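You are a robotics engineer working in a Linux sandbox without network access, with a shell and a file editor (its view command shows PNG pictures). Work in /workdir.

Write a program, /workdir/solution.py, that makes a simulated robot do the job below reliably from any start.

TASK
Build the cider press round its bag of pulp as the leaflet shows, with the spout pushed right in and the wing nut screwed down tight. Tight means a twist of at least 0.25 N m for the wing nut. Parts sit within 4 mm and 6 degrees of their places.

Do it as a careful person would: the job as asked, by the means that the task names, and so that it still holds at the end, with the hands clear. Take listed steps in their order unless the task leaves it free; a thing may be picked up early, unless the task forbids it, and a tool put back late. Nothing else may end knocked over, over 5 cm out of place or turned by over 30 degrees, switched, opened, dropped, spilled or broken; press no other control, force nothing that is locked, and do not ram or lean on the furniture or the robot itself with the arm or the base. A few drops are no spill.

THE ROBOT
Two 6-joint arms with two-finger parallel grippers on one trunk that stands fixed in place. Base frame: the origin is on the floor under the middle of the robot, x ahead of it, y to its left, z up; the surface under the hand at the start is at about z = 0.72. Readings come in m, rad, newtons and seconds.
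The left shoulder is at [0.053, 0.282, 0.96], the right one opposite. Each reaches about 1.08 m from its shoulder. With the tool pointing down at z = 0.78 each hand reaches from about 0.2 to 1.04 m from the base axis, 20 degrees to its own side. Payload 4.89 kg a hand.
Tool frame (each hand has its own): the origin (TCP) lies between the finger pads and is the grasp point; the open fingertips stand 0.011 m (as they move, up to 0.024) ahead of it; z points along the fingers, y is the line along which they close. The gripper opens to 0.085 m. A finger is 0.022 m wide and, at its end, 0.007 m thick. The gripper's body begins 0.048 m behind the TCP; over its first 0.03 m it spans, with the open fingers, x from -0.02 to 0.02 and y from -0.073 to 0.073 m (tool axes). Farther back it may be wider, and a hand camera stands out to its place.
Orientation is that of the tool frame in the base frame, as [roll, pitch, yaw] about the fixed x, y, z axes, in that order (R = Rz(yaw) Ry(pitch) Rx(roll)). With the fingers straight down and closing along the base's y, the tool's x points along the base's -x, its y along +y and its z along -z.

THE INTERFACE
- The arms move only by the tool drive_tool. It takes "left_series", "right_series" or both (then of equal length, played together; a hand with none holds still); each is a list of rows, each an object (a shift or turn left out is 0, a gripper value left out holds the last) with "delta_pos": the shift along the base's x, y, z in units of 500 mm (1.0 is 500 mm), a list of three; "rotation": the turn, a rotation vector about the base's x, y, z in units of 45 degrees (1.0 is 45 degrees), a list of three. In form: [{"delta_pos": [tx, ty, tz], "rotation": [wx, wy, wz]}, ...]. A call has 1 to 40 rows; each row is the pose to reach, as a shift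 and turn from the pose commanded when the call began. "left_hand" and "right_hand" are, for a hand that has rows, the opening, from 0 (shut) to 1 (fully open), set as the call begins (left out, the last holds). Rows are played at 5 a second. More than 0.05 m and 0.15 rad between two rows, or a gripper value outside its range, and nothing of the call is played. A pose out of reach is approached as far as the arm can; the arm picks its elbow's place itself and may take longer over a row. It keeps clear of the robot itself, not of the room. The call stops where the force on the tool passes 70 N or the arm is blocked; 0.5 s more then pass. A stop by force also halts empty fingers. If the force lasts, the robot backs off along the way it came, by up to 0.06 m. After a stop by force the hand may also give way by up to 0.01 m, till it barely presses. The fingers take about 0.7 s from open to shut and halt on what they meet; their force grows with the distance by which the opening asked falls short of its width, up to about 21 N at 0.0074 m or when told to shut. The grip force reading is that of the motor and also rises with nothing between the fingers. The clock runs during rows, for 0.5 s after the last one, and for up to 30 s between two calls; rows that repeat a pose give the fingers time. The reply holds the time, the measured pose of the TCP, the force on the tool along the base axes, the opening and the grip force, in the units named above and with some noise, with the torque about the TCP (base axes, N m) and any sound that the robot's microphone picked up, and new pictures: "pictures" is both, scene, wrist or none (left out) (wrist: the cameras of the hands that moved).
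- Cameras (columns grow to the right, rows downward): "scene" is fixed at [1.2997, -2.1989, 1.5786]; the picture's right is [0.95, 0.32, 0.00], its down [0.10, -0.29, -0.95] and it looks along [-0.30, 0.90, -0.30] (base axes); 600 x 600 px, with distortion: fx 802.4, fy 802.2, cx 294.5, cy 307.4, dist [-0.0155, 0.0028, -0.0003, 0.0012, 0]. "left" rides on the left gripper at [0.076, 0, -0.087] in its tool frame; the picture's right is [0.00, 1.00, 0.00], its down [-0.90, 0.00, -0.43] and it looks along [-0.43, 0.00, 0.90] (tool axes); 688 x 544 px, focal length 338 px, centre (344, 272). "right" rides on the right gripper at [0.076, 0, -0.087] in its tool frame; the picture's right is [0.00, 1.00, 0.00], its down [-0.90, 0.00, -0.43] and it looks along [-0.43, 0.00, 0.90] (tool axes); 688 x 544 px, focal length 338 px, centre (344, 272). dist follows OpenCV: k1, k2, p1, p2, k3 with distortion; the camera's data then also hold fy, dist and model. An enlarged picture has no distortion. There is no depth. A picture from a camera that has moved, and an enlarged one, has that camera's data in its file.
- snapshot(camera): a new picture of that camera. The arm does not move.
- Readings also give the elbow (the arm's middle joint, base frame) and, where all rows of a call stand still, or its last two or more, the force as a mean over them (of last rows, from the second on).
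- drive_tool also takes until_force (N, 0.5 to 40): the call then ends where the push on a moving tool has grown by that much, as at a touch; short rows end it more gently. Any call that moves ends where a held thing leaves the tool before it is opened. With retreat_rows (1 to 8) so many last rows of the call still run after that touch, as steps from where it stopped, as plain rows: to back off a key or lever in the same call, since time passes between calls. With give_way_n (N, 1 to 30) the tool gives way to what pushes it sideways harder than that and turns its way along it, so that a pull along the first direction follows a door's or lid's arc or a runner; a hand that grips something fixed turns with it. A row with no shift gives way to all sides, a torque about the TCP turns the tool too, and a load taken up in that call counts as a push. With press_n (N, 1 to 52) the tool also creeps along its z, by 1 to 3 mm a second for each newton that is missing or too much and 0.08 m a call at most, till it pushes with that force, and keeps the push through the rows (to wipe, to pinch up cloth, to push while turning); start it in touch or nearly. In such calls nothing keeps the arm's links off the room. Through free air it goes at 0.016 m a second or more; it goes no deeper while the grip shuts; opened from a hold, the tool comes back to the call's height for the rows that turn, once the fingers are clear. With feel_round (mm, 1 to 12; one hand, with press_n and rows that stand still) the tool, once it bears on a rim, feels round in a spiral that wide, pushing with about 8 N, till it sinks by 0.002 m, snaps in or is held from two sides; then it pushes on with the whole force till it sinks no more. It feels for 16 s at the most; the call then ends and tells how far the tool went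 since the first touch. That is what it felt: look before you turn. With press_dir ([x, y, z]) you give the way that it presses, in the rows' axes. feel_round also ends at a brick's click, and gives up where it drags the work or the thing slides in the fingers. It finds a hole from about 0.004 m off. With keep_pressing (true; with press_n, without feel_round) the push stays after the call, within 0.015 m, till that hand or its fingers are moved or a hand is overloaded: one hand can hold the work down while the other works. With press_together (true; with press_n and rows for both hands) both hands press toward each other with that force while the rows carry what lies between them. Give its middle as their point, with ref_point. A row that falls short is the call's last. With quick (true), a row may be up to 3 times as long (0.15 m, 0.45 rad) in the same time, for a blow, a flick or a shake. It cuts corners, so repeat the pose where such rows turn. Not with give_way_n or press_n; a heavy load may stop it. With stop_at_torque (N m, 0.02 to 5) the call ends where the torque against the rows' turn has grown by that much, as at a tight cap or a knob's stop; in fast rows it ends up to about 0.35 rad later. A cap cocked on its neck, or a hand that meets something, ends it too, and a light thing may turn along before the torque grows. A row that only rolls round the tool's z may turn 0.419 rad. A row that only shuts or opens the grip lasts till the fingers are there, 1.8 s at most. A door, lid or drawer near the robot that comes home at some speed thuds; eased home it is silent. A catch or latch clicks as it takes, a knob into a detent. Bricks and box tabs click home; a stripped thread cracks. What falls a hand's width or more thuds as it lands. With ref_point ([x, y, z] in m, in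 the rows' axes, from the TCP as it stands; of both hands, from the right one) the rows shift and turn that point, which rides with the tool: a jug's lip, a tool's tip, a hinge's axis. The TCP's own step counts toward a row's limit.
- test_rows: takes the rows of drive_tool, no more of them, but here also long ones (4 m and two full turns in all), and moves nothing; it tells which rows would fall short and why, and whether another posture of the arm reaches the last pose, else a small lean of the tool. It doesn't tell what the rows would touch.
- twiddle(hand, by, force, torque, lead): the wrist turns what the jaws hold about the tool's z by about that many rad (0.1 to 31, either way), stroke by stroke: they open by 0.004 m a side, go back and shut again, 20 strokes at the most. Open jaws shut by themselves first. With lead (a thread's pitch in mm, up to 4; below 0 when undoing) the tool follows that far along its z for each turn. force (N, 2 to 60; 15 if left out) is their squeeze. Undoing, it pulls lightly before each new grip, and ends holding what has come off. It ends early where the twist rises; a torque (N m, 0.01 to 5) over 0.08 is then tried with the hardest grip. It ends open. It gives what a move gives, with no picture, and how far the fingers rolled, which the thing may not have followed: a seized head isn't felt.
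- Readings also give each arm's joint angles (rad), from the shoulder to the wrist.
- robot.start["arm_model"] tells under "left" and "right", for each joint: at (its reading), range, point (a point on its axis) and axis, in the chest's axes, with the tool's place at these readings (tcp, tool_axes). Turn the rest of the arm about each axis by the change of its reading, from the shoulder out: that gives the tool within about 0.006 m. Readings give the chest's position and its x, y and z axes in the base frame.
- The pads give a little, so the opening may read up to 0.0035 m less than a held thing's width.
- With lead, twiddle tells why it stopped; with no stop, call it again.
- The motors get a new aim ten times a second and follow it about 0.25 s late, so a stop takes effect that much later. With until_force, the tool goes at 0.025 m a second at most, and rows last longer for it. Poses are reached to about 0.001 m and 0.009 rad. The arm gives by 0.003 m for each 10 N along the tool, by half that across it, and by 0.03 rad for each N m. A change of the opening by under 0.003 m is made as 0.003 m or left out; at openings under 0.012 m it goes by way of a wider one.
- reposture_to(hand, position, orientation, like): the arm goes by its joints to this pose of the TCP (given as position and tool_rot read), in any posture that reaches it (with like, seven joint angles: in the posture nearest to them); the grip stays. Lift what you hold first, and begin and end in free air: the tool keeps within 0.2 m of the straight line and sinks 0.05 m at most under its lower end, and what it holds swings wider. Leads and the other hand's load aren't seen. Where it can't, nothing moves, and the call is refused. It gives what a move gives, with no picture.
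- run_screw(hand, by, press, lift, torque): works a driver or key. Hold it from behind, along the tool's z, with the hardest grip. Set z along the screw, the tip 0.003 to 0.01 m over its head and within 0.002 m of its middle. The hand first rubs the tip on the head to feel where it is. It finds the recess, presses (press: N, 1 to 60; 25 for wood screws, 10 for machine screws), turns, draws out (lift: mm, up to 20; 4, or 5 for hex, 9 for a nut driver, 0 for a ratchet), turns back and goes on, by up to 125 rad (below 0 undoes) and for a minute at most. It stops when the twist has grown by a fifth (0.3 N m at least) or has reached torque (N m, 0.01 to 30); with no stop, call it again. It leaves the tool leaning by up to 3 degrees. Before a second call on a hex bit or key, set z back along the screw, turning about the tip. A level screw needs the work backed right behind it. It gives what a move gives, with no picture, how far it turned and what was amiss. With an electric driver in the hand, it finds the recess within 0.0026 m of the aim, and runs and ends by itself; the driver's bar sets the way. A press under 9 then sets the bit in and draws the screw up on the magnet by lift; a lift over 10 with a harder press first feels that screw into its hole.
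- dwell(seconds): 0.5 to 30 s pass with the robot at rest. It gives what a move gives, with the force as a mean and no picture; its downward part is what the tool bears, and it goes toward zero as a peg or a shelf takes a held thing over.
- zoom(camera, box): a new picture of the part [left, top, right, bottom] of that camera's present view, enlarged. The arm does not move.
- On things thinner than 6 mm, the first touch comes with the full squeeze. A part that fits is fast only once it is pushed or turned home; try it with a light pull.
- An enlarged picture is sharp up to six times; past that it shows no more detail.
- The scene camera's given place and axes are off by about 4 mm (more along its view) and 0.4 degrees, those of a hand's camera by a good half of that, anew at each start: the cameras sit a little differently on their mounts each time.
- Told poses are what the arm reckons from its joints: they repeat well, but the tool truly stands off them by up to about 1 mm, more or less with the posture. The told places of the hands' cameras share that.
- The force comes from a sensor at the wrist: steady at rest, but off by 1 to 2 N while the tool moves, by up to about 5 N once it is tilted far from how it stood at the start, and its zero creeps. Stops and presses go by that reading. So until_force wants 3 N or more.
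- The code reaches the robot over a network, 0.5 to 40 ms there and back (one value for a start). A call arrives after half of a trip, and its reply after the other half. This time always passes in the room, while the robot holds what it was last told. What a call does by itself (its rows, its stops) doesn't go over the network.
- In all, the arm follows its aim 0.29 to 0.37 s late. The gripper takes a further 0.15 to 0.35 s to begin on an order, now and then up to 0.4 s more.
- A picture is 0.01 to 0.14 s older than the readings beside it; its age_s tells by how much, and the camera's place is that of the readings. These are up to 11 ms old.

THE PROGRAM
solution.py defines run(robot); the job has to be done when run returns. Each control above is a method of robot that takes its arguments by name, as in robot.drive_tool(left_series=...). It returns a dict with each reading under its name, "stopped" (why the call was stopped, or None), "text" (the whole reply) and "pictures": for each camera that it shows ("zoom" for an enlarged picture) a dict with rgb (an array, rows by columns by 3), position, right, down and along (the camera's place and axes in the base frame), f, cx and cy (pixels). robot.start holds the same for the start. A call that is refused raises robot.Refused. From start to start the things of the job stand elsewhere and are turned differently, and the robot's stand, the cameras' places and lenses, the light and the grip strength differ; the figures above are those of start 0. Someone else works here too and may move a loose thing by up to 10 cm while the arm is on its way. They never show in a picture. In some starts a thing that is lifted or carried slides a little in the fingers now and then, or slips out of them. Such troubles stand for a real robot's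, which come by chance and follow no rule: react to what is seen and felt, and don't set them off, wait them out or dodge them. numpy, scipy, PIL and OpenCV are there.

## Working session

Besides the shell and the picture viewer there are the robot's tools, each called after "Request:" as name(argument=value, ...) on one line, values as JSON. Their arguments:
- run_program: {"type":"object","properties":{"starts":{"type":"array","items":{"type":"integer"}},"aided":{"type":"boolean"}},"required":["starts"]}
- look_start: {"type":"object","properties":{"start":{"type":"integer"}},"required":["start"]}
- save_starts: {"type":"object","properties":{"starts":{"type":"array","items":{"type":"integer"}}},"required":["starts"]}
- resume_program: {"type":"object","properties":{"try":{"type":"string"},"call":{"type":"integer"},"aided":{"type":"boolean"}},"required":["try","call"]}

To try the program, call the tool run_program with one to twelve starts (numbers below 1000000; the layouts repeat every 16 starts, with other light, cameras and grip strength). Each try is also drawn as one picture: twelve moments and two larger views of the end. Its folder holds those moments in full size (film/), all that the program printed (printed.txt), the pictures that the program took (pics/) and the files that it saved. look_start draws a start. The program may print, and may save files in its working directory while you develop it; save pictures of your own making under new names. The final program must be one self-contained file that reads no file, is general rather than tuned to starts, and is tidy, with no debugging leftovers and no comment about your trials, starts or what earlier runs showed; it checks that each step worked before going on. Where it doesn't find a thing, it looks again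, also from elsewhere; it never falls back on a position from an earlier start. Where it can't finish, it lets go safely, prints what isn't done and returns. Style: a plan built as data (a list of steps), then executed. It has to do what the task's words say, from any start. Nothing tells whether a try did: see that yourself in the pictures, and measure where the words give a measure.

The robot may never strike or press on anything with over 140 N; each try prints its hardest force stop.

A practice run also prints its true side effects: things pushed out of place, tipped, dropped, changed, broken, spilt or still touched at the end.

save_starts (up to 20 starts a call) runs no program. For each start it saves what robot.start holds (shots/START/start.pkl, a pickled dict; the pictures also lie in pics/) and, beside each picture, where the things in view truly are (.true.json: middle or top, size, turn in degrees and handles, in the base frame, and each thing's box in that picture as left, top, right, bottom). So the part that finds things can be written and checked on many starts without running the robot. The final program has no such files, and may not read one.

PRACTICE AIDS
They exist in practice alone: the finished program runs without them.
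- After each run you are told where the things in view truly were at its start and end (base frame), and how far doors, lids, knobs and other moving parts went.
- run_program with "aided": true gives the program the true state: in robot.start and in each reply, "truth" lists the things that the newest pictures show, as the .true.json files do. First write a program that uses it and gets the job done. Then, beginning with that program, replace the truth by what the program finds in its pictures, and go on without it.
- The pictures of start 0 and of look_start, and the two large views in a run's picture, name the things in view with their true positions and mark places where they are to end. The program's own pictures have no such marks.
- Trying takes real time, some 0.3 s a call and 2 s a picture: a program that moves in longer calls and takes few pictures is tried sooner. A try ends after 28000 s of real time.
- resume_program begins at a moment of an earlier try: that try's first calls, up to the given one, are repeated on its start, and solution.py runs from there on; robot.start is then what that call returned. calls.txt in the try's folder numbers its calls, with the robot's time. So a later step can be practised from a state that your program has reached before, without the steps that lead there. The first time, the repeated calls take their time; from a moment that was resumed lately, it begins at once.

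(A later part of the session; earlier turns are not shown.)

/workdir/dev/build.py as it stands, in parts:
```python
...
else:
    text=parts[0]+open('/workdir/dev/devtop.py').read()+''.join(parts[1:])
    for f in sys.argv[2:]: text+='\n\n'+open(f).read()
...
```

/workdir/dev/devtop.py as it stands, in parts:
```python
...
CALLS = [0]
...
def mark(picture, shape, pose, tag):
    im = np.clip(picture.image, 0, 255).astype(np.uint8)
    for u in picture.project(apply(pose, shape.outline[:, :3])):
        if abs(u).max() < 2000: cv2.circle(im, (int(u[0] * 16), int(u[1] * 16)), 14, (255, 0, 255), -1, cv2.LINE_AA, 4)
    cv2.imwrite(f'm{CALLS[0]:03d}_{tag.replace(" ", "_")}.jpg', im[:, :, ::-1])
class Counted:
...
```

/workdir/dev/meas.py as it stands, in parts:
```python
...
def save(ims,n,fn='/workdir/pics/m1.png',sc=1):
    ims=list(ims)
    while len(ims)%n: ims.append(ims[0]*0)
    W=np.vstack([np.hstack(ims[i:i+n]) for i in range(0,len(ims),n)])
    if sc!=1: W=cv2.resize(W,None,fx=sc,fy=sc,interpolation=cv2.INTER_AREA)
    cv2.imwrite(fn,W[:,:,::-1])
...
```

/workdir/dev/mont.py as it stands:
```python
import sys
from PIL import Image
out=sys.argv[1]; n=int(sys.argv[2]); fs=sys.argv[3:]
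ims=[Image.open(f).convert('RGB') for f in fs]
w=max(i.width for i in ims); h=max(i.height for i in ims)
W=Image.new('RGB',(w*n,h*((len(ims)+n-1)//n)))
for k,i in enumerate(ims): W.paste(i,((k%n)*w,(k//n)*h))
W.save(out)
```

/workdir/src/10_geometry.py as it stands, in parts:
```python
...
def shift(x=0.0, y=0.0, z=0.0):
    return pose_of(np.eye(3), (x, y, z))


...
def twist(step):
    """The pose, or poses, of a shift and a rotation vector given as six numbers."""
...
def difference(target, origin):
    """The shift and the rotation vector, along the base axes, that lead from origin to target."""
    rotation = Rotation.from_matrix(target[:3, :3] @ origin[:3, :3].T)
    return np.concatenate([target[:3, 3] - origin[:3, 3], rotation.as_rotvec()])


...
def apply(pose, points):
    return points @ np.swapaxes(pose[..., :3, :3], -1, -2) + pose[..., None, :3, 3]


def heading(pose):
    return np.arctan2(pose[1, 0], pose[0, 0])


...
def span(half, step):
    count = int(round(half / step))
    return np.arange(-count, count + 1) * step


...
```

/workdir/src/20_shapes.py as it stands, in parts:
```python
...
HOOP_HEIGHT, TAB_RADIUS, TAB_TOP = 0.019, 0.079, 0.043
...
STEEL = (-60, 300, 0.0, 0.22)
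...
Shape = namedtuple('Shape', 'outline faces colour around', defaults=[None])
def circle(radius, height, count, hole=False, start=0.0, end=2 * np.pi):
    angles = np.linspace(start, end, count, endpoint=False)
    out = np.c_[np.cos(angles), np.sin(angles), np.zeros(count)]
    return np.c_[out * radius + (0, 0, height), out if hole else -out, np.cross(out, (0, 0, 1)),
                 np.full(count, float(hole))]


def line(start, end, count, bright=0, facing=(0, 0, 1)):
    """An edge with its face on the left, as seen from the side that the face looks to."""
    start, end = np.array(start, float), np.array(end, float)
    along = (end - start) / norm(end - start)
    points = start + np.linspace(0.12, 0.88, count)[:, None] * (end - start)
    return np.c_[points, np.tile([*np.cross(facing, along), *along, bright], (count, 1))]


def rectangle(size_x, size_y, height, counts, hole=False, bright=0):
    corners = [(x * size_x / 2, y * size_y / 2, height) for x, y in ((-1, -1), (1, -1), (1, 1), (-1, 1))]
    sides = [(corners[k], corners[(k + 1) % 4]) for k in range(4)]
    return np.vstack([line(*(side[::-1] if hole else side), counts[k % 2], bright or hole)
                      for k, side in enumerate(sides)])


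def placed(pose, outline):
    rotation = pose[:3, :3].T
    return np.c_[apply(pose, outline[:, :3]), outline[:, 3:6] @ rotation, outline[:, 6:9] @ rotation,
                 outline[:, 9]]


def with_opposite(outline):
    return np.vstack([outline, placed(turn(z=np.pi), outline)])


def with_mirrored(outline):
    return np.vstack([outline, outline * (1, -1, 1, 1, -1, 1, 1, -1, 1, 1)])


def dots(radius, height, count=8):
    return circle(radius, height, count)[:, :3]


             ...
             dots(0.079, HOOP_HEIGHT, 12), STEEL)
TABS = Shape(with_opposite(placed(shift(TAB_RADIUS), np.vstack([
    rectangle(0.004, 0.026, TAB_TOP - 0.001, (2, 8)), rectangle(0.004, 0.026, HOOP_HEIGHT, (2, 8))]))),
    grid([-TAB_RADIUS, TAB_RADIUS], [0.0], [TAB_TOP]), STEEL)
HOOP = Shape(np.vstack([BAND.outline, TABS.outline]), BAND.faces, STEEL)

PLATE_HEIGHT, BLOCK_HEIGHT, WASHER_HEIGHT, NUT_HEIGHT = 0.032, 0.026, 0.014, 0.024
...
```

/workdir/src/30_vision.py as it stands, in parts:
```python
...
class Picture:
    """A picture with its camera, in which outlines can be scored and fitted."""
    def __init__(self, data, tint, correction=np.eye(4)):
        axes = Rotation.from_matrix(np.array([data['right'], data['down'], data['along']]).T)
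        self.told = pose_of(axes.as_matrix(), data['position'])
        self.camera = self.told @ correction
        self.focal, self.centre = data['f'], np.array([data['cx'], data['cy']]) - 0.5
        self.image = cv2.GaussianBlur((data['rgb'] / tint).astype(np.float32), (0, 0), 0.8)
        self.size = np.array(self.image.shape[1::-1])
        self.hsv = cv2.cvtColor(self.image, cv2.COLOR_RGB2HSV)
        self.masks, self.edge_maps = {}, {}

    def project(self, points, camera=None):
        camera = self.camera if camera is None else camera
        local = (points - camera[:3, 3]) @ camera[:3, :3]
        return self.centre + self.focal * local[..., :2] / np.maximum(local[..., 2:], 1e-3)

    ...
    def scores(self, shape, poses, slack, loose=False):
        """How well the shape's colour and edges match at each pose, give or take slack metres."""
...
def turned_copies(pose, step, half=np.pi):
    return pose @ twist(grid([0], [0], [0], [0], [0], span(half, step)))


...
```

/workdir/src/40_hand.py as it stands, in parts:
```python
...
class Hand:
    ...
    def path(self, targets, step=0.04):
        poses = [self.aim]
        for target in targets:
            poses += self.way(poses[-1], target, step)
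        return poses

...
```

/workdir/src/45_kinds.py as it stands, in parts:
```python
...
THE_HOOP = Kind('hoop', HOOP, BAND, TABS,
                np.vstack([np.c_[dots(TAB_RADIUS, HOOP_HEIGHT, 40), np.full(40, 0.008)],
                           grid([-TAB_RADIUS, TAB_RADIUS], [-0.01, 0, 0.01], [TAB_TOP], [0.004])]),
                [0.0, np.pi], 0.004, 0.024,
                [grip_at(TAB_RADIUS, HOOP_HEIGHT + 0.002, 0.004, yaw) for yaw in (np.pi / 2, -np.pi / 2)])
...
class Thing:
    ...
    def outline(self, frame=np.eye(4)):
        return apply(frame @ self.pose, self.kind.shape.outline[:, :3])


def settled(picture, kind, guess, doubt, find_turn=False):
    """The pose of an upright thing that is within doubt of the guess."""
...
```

Request:
run_program(starts=[0])

```text
start 0: the program ran to its end; ended at 109 s after 77 calls; force stops 0; side effects: none; picture: runs/009_start0/film.png
truly, at the start (base frame, m): press pan middle [0.488, -0.076, 0.84], turned 95.0 degrees; oak stave middle [0.517, -0.447, 0.79], turned 174.0 degrees; oak stave middle [0.523, -0.39, 0.79], turned 174.0 degrees; oak stave middle [0.53, -0.332, 0.79], turned 174.0 degrees; oak stave middle [0.536, -0.274, 0.79], turned 174.0 degrees; oak stave middle [0.464, -0.412, 0.79], turned 174.0 degrees; oak stave middle [0.471, -0.355, 0.79], turned 174.0 degrees; oak stave middle [0.477, -0.297, 0.79], turned 174.0 degrees; oak stave middle [0.523, 0.11, 0.79], turned -177.0 degrees; oak stave middle [0.52, 0.167, 0.79], turned -177.0 degrees; oak stave middle [0.517, 0.225, 0.79], turned -177.0 degrees; oak stave middle [0.514, 0.283, 0.79], turned -177.0 degrees; oak stave middle [0.466, 0.136, 0.79], turned -177.0 degrees; oak stave middle [0.463, 0.193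, 0.79], turned -177.0 degrees; oak stave middle [0.46, 0.251, 0.79], turned -177.0 degrees; basket hoop middle [0.699, -0.425, 0.741], turned -52.0 degrees
truly, at the end (base frame, m): press pan middle [0.488, -0.076, 0.84], turned 95.0 degrees; oak stave middle [0.517, -0.447, 0.79], turned 174.0 degrees; oak stave middle [0.523, -0.39, 0.79], turned 174.0 degrees; oak stave middle [0.53, -0.332, 0.79], turned 174.0 degrees; oak stave middle [0.536, -0.274, 0.79], turned 174.0 degrees; oak stave middle [0.464, -0.412, 0.79], turned 174.0 degrees; oak stave middle [0.471, -0.355, 0.79], turned 174.0 degrees; oak stave middle [0.477, -0.297, 0.79], turned 174.0 degrees; oak stave middle [0.523, 0.11, 0.79], turned -177.0 degrees; oak stave middle [0.52, 0.167, 0.79], turned -177.0 degrees; oak stave middle [0.517, 0.225, 0.79], turned -177.0 degrees; oak stave middle [0.514, 0.283, 0.79], turned -177.0 degrees; oak stave middle [0.466, 0.136, 0.79], turned -177.0 degrees; oak stave middle [0.463, 0.193, 0.79], turned -177.0 degrees; oak stave middle [0.46, 0.251, 0.79], turned -177.0 degrees; basket hoop middle [0.699, -0.425, 0.741], turned -52.0 degrees
/workdir/runs/009_start0 True
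```

```bash
cd /workdir/runs/009_start0; cat log.txt; ls; python ../../dev/mont.py ../../pics/m1.png 4 m*.jpg; python -c "
from PIL import Image; i=Image.open('/workdir/pics/m1.png'); i.resize((i.width*2//3,i.height*2//3)).save('/workdir/pics/m1.png')"
```

```text
[4] spot pan right 0.4424 0.1958 0.3844 [477.9, -72.9, 720.0, 0.0, -0.0, 87.5]
[5] spot pan right 0.2223 0.0139 0.0462 [505.9, -42.8, 720.0, 0.0, 0.0, -1482.2]
[9] spot pan left 0.4569 0.2639 0.5694 [475.0, -74.8, 720.0, -0.0, 0.0, 87.2]
[10] spot pan left 0.2072 0.0139 0.0376 [504.0, -104.8, 720.0, 0.0, 0.0, 1541.7]
[14] spot pan right 0.706 0.3278 0.4249 [478.0, -73.0, 720.0, 0.0, -0.0, 85.6]
[15] spot pan right 0.3232 0.0347 0.0578 [509.4, -49.2, 720.0, 0.0, -0.0, -1507.0]
[18] spot pan right 0.3513 0.3014 0.4451 [477.9, -73.5, 720.0, 0.0, -0.0, 84.3]
[22] spot pan left 0.6377 0.5722 0.6445 [474.5, -74.1, 720.0, -0.0, 0.0, 87.3]
[22] time 26.4325
[25] cal view right 1.0 0.5954 [5.0, -4.8, 1.3, 0.6, -3.9, -4.1]
[27] cal view right 0.75 0.5925 [3.9, -1.4, 2.7, 4.5, -2.8, -3.5]
[29] cal view right 1.0 0.578 [0.4, 0.4, 0.8, 2.7, 2.5, -4.3]
[31] cal view right 0.7917 0.5723 [-2.7, -3.0, -0.1, -0.4, -0.0, -4.1]
[33] cal view right 0.875 0.5809 [-1.3, -6.6, 0.7, -2.3, -1.7, -3.7]
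[33] cal right [[-2.3791, -2.1901, 0.4261, -0.5898, -3.1248, 0.2689], [1.2691, -3.5745, 0.0919, 0.0051, -0.0119, -5.2309]] strays [0.5351, 0.6209, 0.96, 0.5902, 0.4381, 0.1977]
[37] cal view left 1.0 0.5809 [-0.1, -1.5, -0.9, 1.6, -3.1, 4.9]
[39] cal view left 0.7667 0.5838 [1.3, 0.7, 0.2, 0.6, 0.4, 5.6]
[41] cal view left 1.0 0.5751 [0.0, 3.2, -1.2, 0.6, 1.2, 5.1]
[43] cal view left 0.7667 0.5838 [-3.0, 2.7, -2.0, -3.1, 1.9, 3.6]
[45] cal view left 0.9 0.6127 [-3.7, 0.6, -1.3, -3.4, -2.9, 4.9]
[45] cal left [[-3.3036, 0.2099, -0.0428, -1.9563, 1.3414, 2.7188], [-1.3131, 0.844, -0.6784, -0.0005, -0.0067, 3.0]] strays [0.3876, 0.1868, 0.5062, 0.2679, 0.3233, 0.4103]
[45] pan [474.7, -76.8, 719.7, 0.0, 0.0, 85.0] time 66.7931
[49] spot rack right 0.7984 0.76 0.925 [500.2, -357.6, 719.7, -0.0, 0.0, -112.6]
[50] spot rack right 0.3624 0.2625 0.4375 [885.1, 240.5, 719.7, 0.0, -0.0, -3.6]
[51] spot rack right 0.3609 0.175 0.3 [500.7, 62.0, 719.7, 0.0, -0.0, 61.9]
[52] spot rack right 0.3564 0.1072 0.2625 [944.1, 179.7, 719.7, -0.0, -0.0, -779.7]
[56] spot rack left 0.8964 0.8438 0.8875 [491.0, 195.0, 719.7, 0.0, 0.0, -3087.7]
[59] slots [np.float64(0.93), np.float64(0.93), np.float64(0.79), np.float64(0.79), np.float64(1.0), np.float64(0.98), np.float64(0.91)] [[27.9, -87.3], [27.9, -29.2], [27.8, 28.9], [27.8, 87.1], [-28.3, -58.2], [-28.3, -0.2], [-28.3, 57.9]]
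[59] slots [np.float64(0.05), np.float64(0.09), np.float64(0.02), np.float64(0.02), np.float64(0.0), np.float64(0.0), np.float64(0.0)] [[28.2, -87.0], [28.0, -31.0], [29.0, 29.8], [27.7, 87.0], [-28.0, -58.0], [-28.0, 0.0], [-28.0, 58.0]]
[62] slots [np.float64(0.11), np.float64(0.11), np.float64(0.14), np.float64(0.04), np.float64(0.0), np.float64(0.0), np.float64(0.02)] [[28.0, -84.9], [27.9, -28.6], [27.2, 28.6], [27.6, 87.0], [-28.0, -58.0], [-28.0, -0.0], [-29.2, 58.0]]
[62] slots [np.float64(0.82), np.float64(0.77), np.float64(0.84), np.float64(0.88), np.float64(0.95), np.float64(0.96), np.float64(0.98)] [[27.7, -86.8], [27.6, -28.9], [27.6, 28.9], [27.6, 86.9], [-28.3, -57.8], [-28.3, 0.1], [-28.3, 58.0]]
[62] staves 14 time 93.0831
[66] spot hoop right 0.953 0.8812 0.4833 [701.1, -425.3, 719.7, -0.0, -0.0, -741.4]
[67] spot plate right 0.2036 0.037 0.0461 [912.6, 139.2, 719.7, 0.0, 0.0, -81.8]
[68] spot plate right 0.1744 0.0369 0.0526 [907.1, 205.1, 719.7, 0.0, 0.0, 0.9]
[69] spot plate right 0.1634 0.0173 0.0329 [946.2, 146.0, 719.7, 0.0, -0.0, -5.7]
[70] spot wing nut right 0.7417 0.7812 0.8 [692.2, -36.3, 719.7, 0.0, 0.0, -2656.6]
[71] spot block right 0.8198 1.0 1.0 [672.5, -156.4, 719.7, 0.0, -0.0, -4.4]
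[72] spot washer right 0.938 1.0 1.0 [740.1, -230.6, 719.7, 0.0, -0.0, 0.1]
[73] spot spout right 0.8416 0.9545 0.9318 [723.4, 43.2, 719.7, 0.0, -0.0, 14.2]
[77] spot plate left 0.9015 0.9167 1.0 [703.4, 310.1, 719.7, 0.0, -0.0, 0.0]
[77] pan [474.7, -76.8, 719.7, 0.0, 0.0, 85.0]
[77] rack [499.8, -358.4, 719.7, 0.0, -0.0, -112.5]
[77] rack [490.6, 195.2, 719.7, 0.0, -0.0, 54.0]
[77] stave [517.7, -448.2, 725.7, 0.0, -0.0, -113.0]
[77] stave [524.2, -390.5, 725.7, 0.0, -0.0, -109.4]
[77] stave [530.6, -332.7, 725.7, 0.0, -0.0, -108.4]
[77] stave [537.2, -275.0, 725.7, 0.0, -0.0, -106.5]
[77] stave [465.1, -413.0, 725.7, 0.0, -0.0, -112.7]
[77] stave [471.6, -355.4, 725.7, 0.0, -0.0, -111.5]
[77] stave [478.1, -297.6, 725.7, 0.0, -0.0, -113.1]
[77] stave [522.9, 110.0, 725.7, 0.0, -0.0, 48.0]
[77] stave [519.7, 167.8, 725.7, 0.0, 0.0, 57.7]
[77] stave [516.6, 225.5, 725.7, 0.0, 0.0, 50.8]
[77] stave [513.5, 283.4, 725.7, 0.0, 0.0, 54.8]
[77] stave [465.5, 135.9, 725.7, 0.0, -0.0, 51.6]
[77] stave [462.3, 193.7, 725.7, 0.0, 0.0, 52.9]
[77] stave [459.2, 251.5, 725.7, 0.0, 0.0, 54.6]
[77] hoop [701.1, -425.3, 719.7, -0.0, -0.0, -741.4]
[77] wing nut [692.2, -36.3, 719.7, 0.0, 0.0, -2656.6]
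[77] block [672.5, -156.4, 719.7, 0.0, -0.0, -4.4]
[77] washer [740.1, -230.6, 719.7, 0.0, -0.0, 0.1]
[77] spout [723.4, 43.2, 719.7, 0.0, -0.0, 14.2]
[77] plate [703.4, 310.1, 719.7, 0.0, -0.0, 0.0]
[77] time 108.9751 12.8071
calls.txt
film
film.png
log.txt
m004_pan.jpg
m005_pan.jpg
m009_pan.jpg
m010_pan.jpg
m014_pan.jpg
m015_pan.jpg
m018_pan.jpg
m022_pan.jpg
m049_rack.jpg
m050_rack.jpg
m051_rack.jpg
m052_rack.jpg
m056_rack.jpg
m059_staves.jpg
m062_staves.jpg
m066_hoop.jpg
m067_plate.jpg
m068_plate.jpg
m069_plate.jpg
m070_wing_nut.jpg
m071_block.jpg
m072_washer.jpg
m073_spout.jpg
m077_plate.jpg
pics
printed.txt
solution.py
trace.txt
```

View /workdir/pics/m1.png

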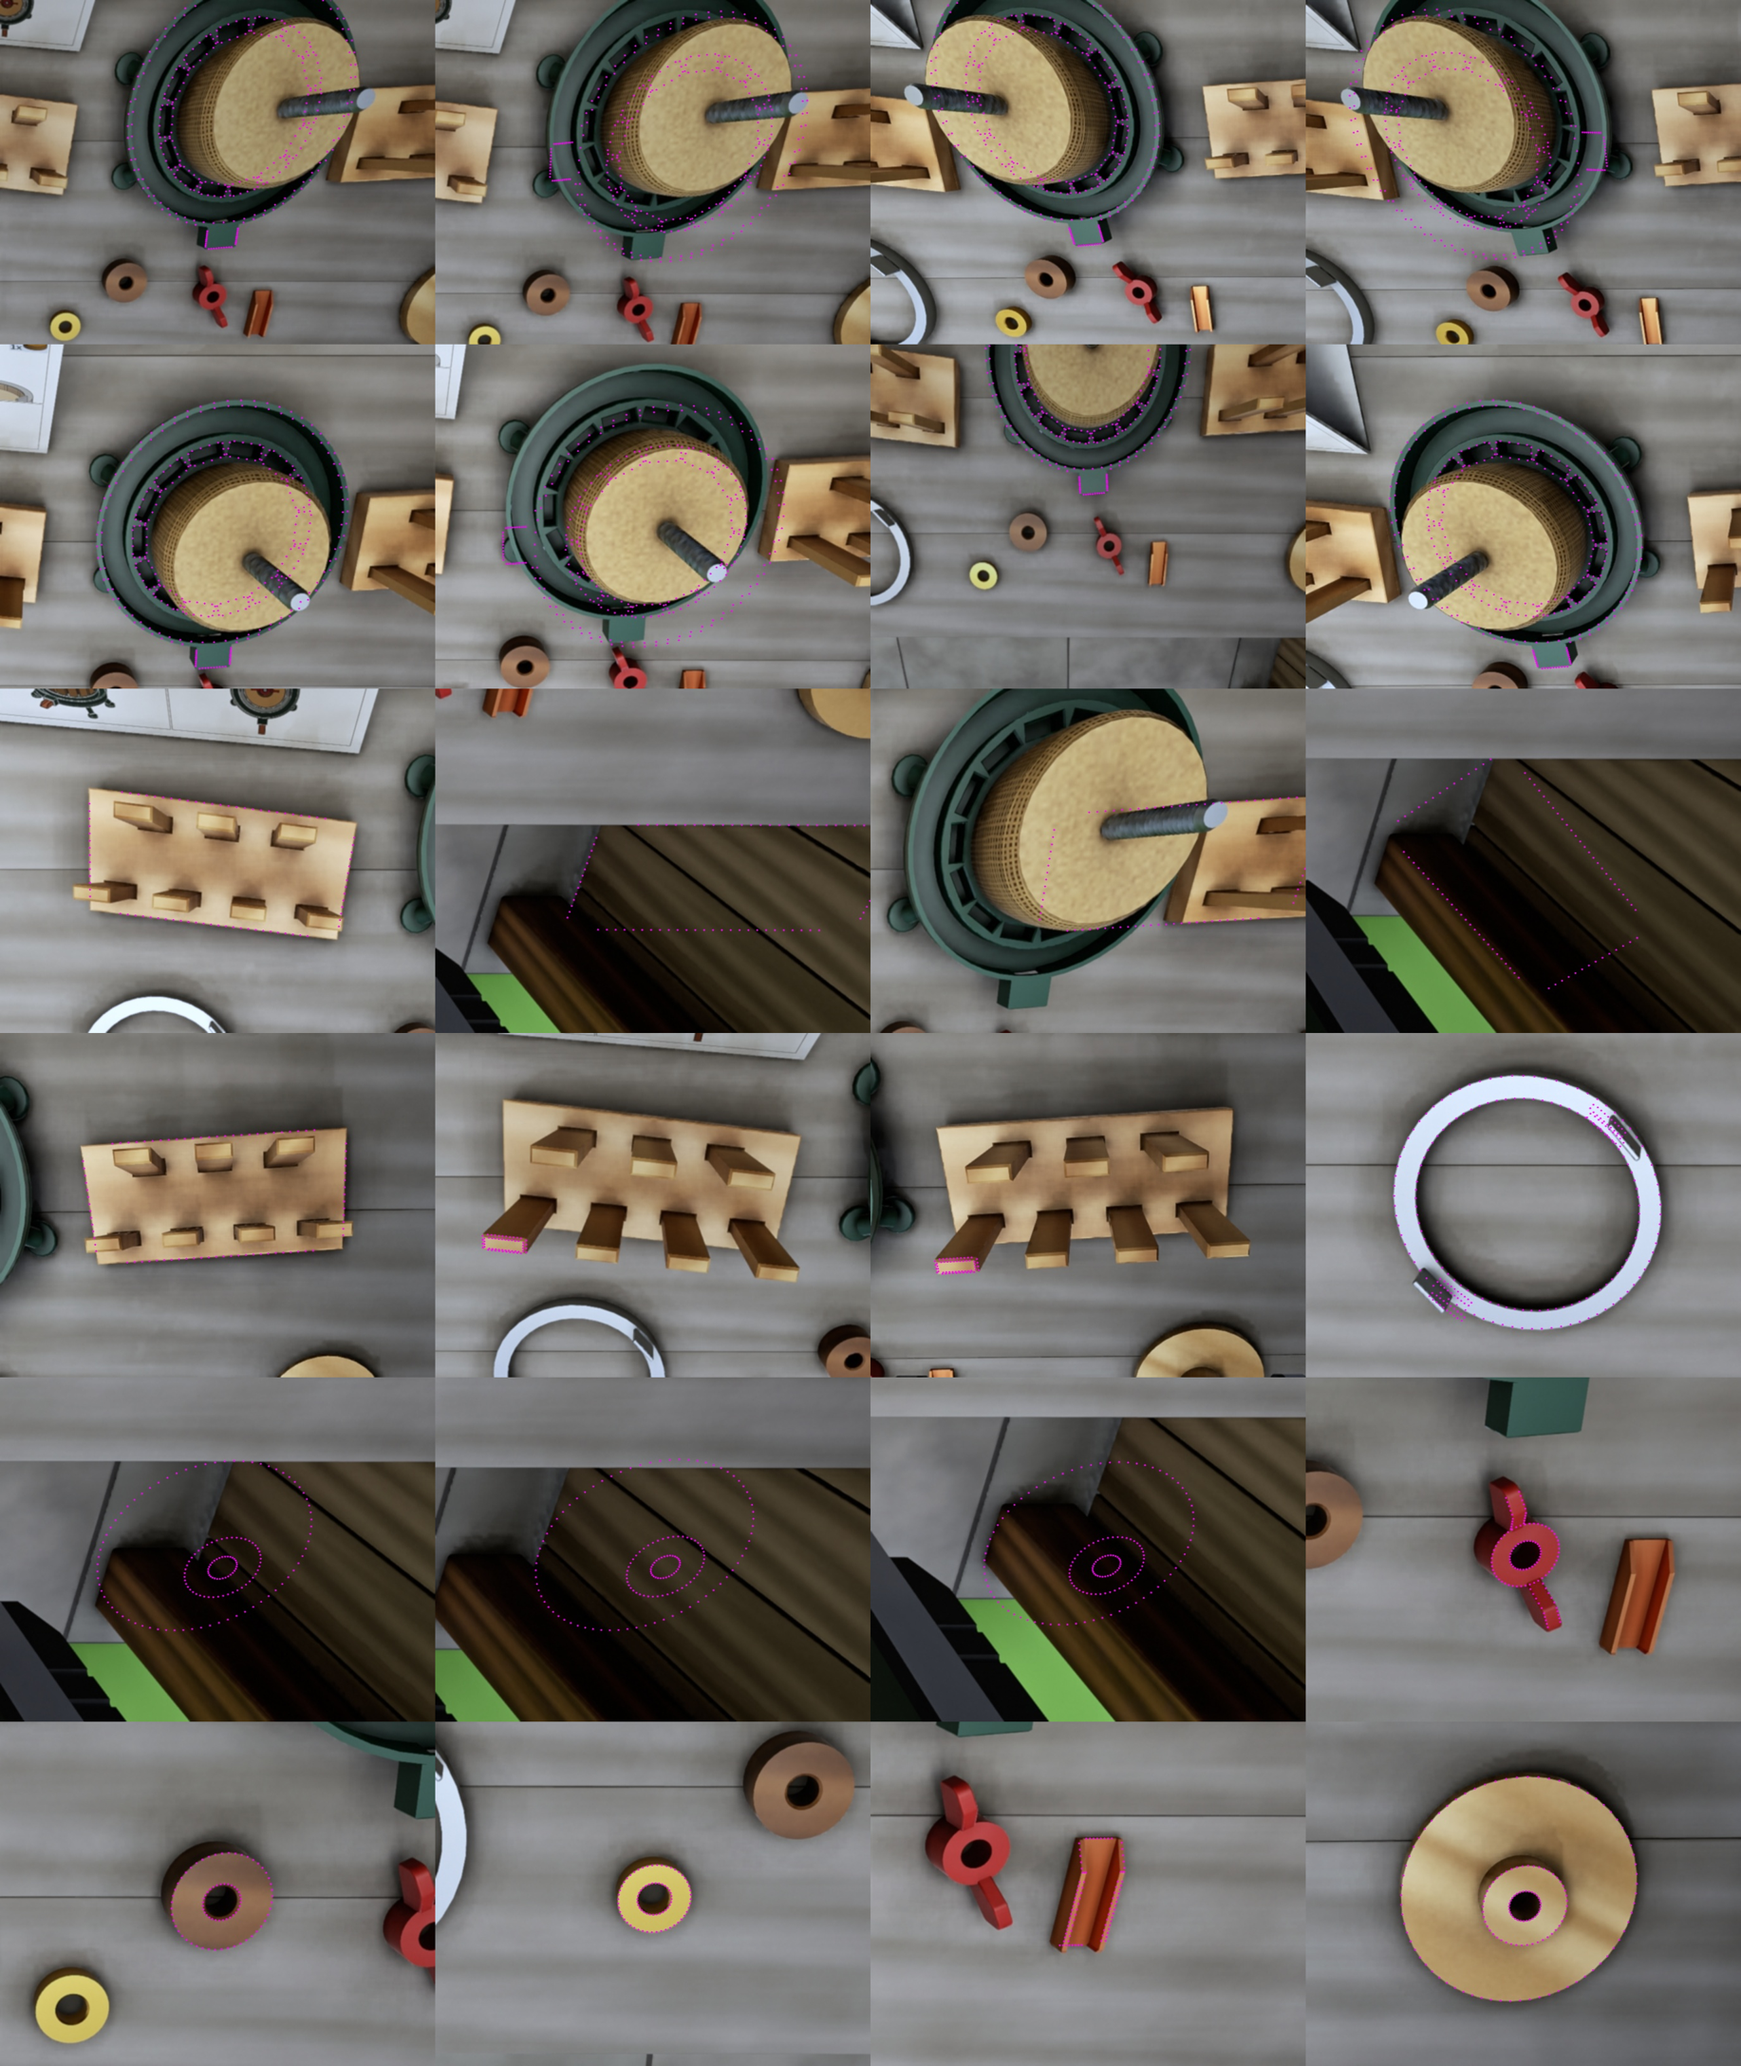

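```bash
cd /workdir; ls runs/009_start0/pics | head -50 | tr '\n' ' '; cat runs/009_start0/pics/066*.json | head -c 700
cat > dev/off.py <<'E'
import pickle,glob,time,os,json,sys
exec(''.join(open(f).read() for f in sorted(glob.glob('/workdir/src/[1-4]*.py'))))
np.set_printoptions(suppress=True,precision=3,linewidth=200)
def six(p, o=np.eye(4)):
    return np.round(difference(inv(o) @ p, np.eye(4)) * 1000, 1)
def load(f,corr=None,tint=None):
    if f.endswith('.pkl'): d=pickle.load(open(f,'rb'))
    else:
        d=json.load(open(f[:-4]+'.json')); d['rgb']=cv2.imread(f)[:,:,::-1].copy()
    return Picture(d,np.ones(3) if tint is None else tint,np.eye(4) if corr is None else twist(np.array(corr)/1000))
def drawn(picture,shape,pose):
    im=np.clip(picture.image,0,255).astype(np.uint8)
    for u in picture.project(apply(pose,shape.outline[:,:3])):
        if abs(u).max()<2000: cv2.circle(im,(int(u[0]*16),int(u[1]*16)),16,(255,0,255),-1,cv2.LINE_AA,4)
    return im
def save(ims,n,sc=0.6,fn='/workdir/pics/m1.png'):
    ims=list(ims)
    while len(ims)%n: ims.append(ims[0]*0)
    W=np.vstack([np.hstack(ims[i:i+n]) for i in range(0,len(ims),n)])
    cv2.imwrite(fn,cv2.resize(W,None,fx=sc,fy=sc,interpolation=cv2.INTER_AREA)[:,:,::-1])
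E
python - <<'E'
s=open('/workdir/src/20_shapes.py').read()
old=s[s.index("TABS = Shape("):s.index("HOOP = Shape(")]
new='''TABS = Shape(with_opposite(placed(shift(TAB_RADIUS), np.vstack([
    rectangle(0.004, 0.026, TAB_TOP - 0.001, (2, 8)),
    with_mirrored(line((0, 0.013, HOOP_HEIGHT), (0, 0.013, TAB_TOP), 10, facing=(1, 0, 0)))]))),
    dots(TAB_RADIUS, HOOP_HEIGHT, 12), STEEL)
'''
open('/workdir/src/20_shapes.py','w').write(s.replace(old,new))
E
cat > dev/o1.py <<'E'
from off import *
ims=[]
R='/workdir/runs/'
for f,c in [(glob.glob(R+'009_start0/pics/066*.png')[0],[-2.3791, -2.1901, 0.4261, -0.5898, -3.1248, 0.2689])]+[(R+f'005_start0/hoop{i}.pkl',[-2.3791, -2.1901, 0.4261, -0.5898, -3.1248, 0.2689]) for i in range(3)]:
    p=load(f,c); g=shift(0.7,-0.425,0.72)
    q=settled(p,THE_HOOP,g,0.004,True); print(six(q),np.degrees(heading(q)))
    T=turned_copies(q,0.02,1.57); sc=p.scores(TABS,T,0.0015); print(sc.max(),np.sort(sc[abs(span(1.57,0.02))>0.15])[-1])
    ims.append(drawn(p,HOOP,q))
save(ims,2)
E
cd dev; python o1.py
```

```text
000_left.json 000_left.png 000_right.json 000_right.png 000_scene.json 000_scene.png 003_right.json 003_right.png 004_zoom.json 004_zoom.png 005_zoom.json 005_zoom.png 010_left.json 010_left.png 011_zoom.json 011_zoom.png 012_zoom.json 012_zoom.png 015_right.json 015_right.png 017_zoom.json 017_zoom.png 018_zoom.json 018_zoom.png 020_right.json 020_right.png 021_zoom.json 021_zoom.png 025_left.json 025_left.png 026_zoom.json 026_zoom.png 030_zoom.json 030_zoom.png 033_zoom.json 033_zoom.png 035_zoom.json 035_zoom.png 038_zoom.json 038_zoom.png 040_zoom.json 040_zoom.png 046_zoom.json 046_zoom.png 048_zoom.json 048_zoom.png 051_zoom.json 051_zoom.png 053_zoom.json 053_zoom.png cat: 'runs/009_start0/pics/066*.json': No such file or directory
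Traceback (most recent call last):
  File "/workdir/dev/o1.py", line 4, in <module>
    for f,c in [(glob.glob(R+'009_start0/pics/066*.png')[0],[-2.3791, -2.1901, 0.4261, -0.5898, -3.1248, 0.2689])]+[(R+f'005_start0/hoop{i}.pkl',[-2.3791, -2.1901, 0.4261, -0.5898, -3.1248, 0.2689]) for i in range(3)]:
                 ~~~~~~~~~~~~~~~~~~~~~~~~~~~~~~~~~~~~~~~^^^
IndexError: list index out of range
```

View /workdir/pics/m1.png

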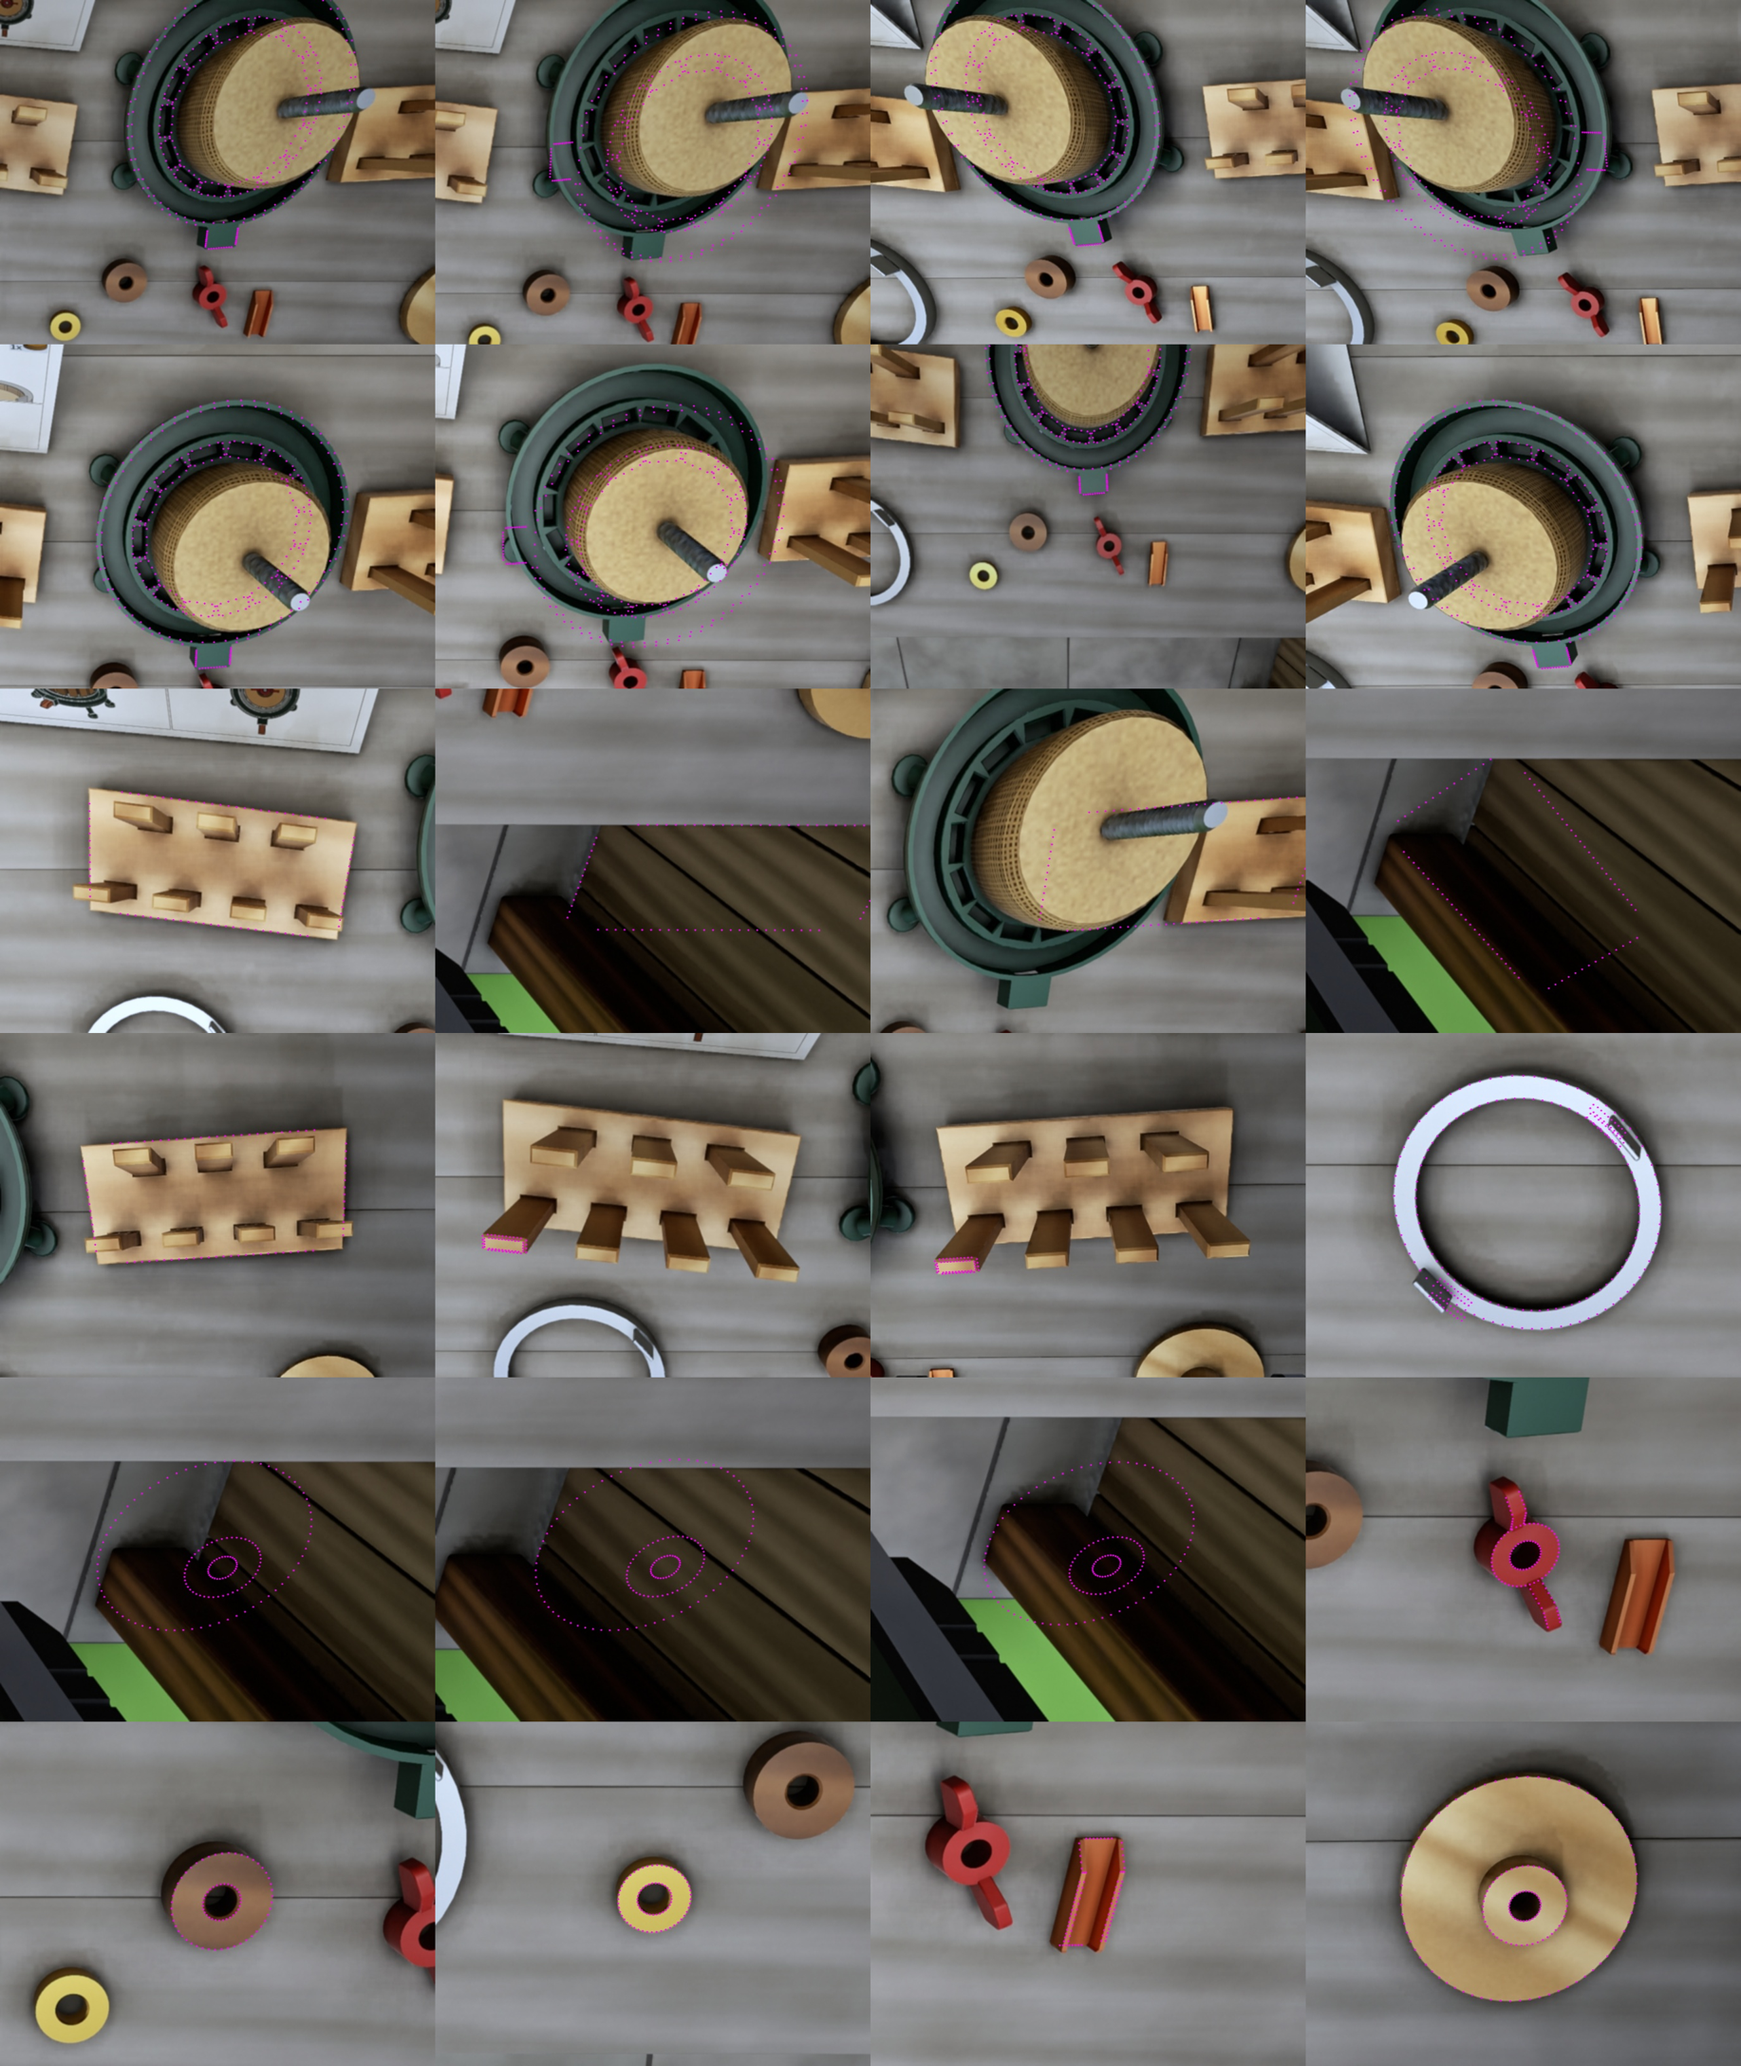

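```bash
cd /workdir; head -14 runs/009_start0/calls.txt | cut -c1-200; grep -n "zoom" runs/009_start0/calls.txt | tail -12 | cut -c1-100; ls runs/009_start0/pics | grep png | tail -12 | tr '\n' ' '
```

```text
1 2.2 s drive_tool
2 4.7 s drive_tool
3 4.7 s snapshot
4 5.0 s zoom
5 5.2 s zoom
6 7.7 s drive_tool
7 10.2 s drive_tool
8 10.2 s snapshot
9 10.4 s zoom
10 10.6 s zoom
11 13.3 s drive_tool
12 15.2 s drive_tool
13 15.2 s snapshot
14 15.5 s zoom
56:56 87.0 s zoom
59:59 92.0 s zoom
62:62 97.0 s zoom
66:66 102.6 s zoom
67:67 102.9 s zoom
68:68 103.0 s zoom
69:69 103.1 s zoom
70:70 103.3 s zoom
71:71 103.6 s zoom
72:72 103.8 s zoom
73:73 104.2 s zoom
77:77 109.4 s zoom
077_zoom.png 080_right.png 081_zoom.png 083_zoom.png 084_zoom.png 085_zoom.png 086_zoom.png 087_zoom.png 088_zoom.png 089_zoom.png 093_left.png 094_zoom.png 
```

```bash
cd /workdir
cat >> dev/off.py <<'E'
def picfile(run,call):
    R=glob.glob(f'/workdir/runs/{run}*')[0]
    calls=[int(l.split()[0]) for l in open(R+'/calls.txt') if l.split()[-1] in('zoom','snapshot')]
    fs=[f for f in sorted(glob.glob(R+'/pics/*.png'),key=lambda f:int(os.path.basename(f).split('_')[0])) if not os.path.basename(f).startswith('000')]
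    return fs[calls.index(call)-len(calls)]
def marks(run):
    R=glob.glob(f'/workdir/runs/{run}*')[0]; f=open(R+'/marks.pkl','rb'); out=[]
    while True:
        try: out.append(pickle.load(f))
        except EOFError: return out
def marked(run,m):
    p=load(picfile(run,m['call']),None,m['tint']); p.camera=m['camera']; return p
E
python - <<'E'
s=open('/workdir/dev/devtop.py').read()
s=s.replace("    cv2.imwrite(f'm{","    pickle.dump(dict(call=picture.call, tag=tag, camera=picture.camera, tint=picture.tint, pose=pose), open('marks.pkl', 'ab'))\n    cv2.imwrite(f'm{")
open('/workdir/dev/devtop.py','w').write(s)
s=open('/workdir/src/30_vision.py').read()
s=s.replace("        self.masks, self.edge_maps = {}, {}\n","        self.masks, self.edge_maps = {}, {}\n        self.call, self.tint = CALLS[0], tint  #DEV\n")
open('/workdir/src/30_vision.py','w').write(s)
s=open('/workdir/dev/off.py').read()
s=s.replace("exec(","CALLS=[0]\nexec(",1)
open('/workdir/dev/off.py','w').write(s)
E
sed -i "s#glob.glob(R+'009_start0/pics/066\*.png')\[0\]#picfile('009',66)#" dev/o1.py; cd dev; python o1.py
```

```text
[ 701.2 -425.2  720.     0.    -0.  -906.7] -51.947888125771165
0.6050219684839249 0.34201258420944214
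[ 700.3 -425.6  720.     0.    -0.  -900.2] -51.57779050828416
0.7302350401878357 0.3913692831993103
[ 700.4 -425.5  720.     0.    -0.  2252.5] 129.0587230303447
0.6064904928207397 0.2661701738834381
[ 700.5 -425.6  720.    -0.     0.  2254.5] 129.17154986374996
0.5085551689068477 0.22915918628374735
```

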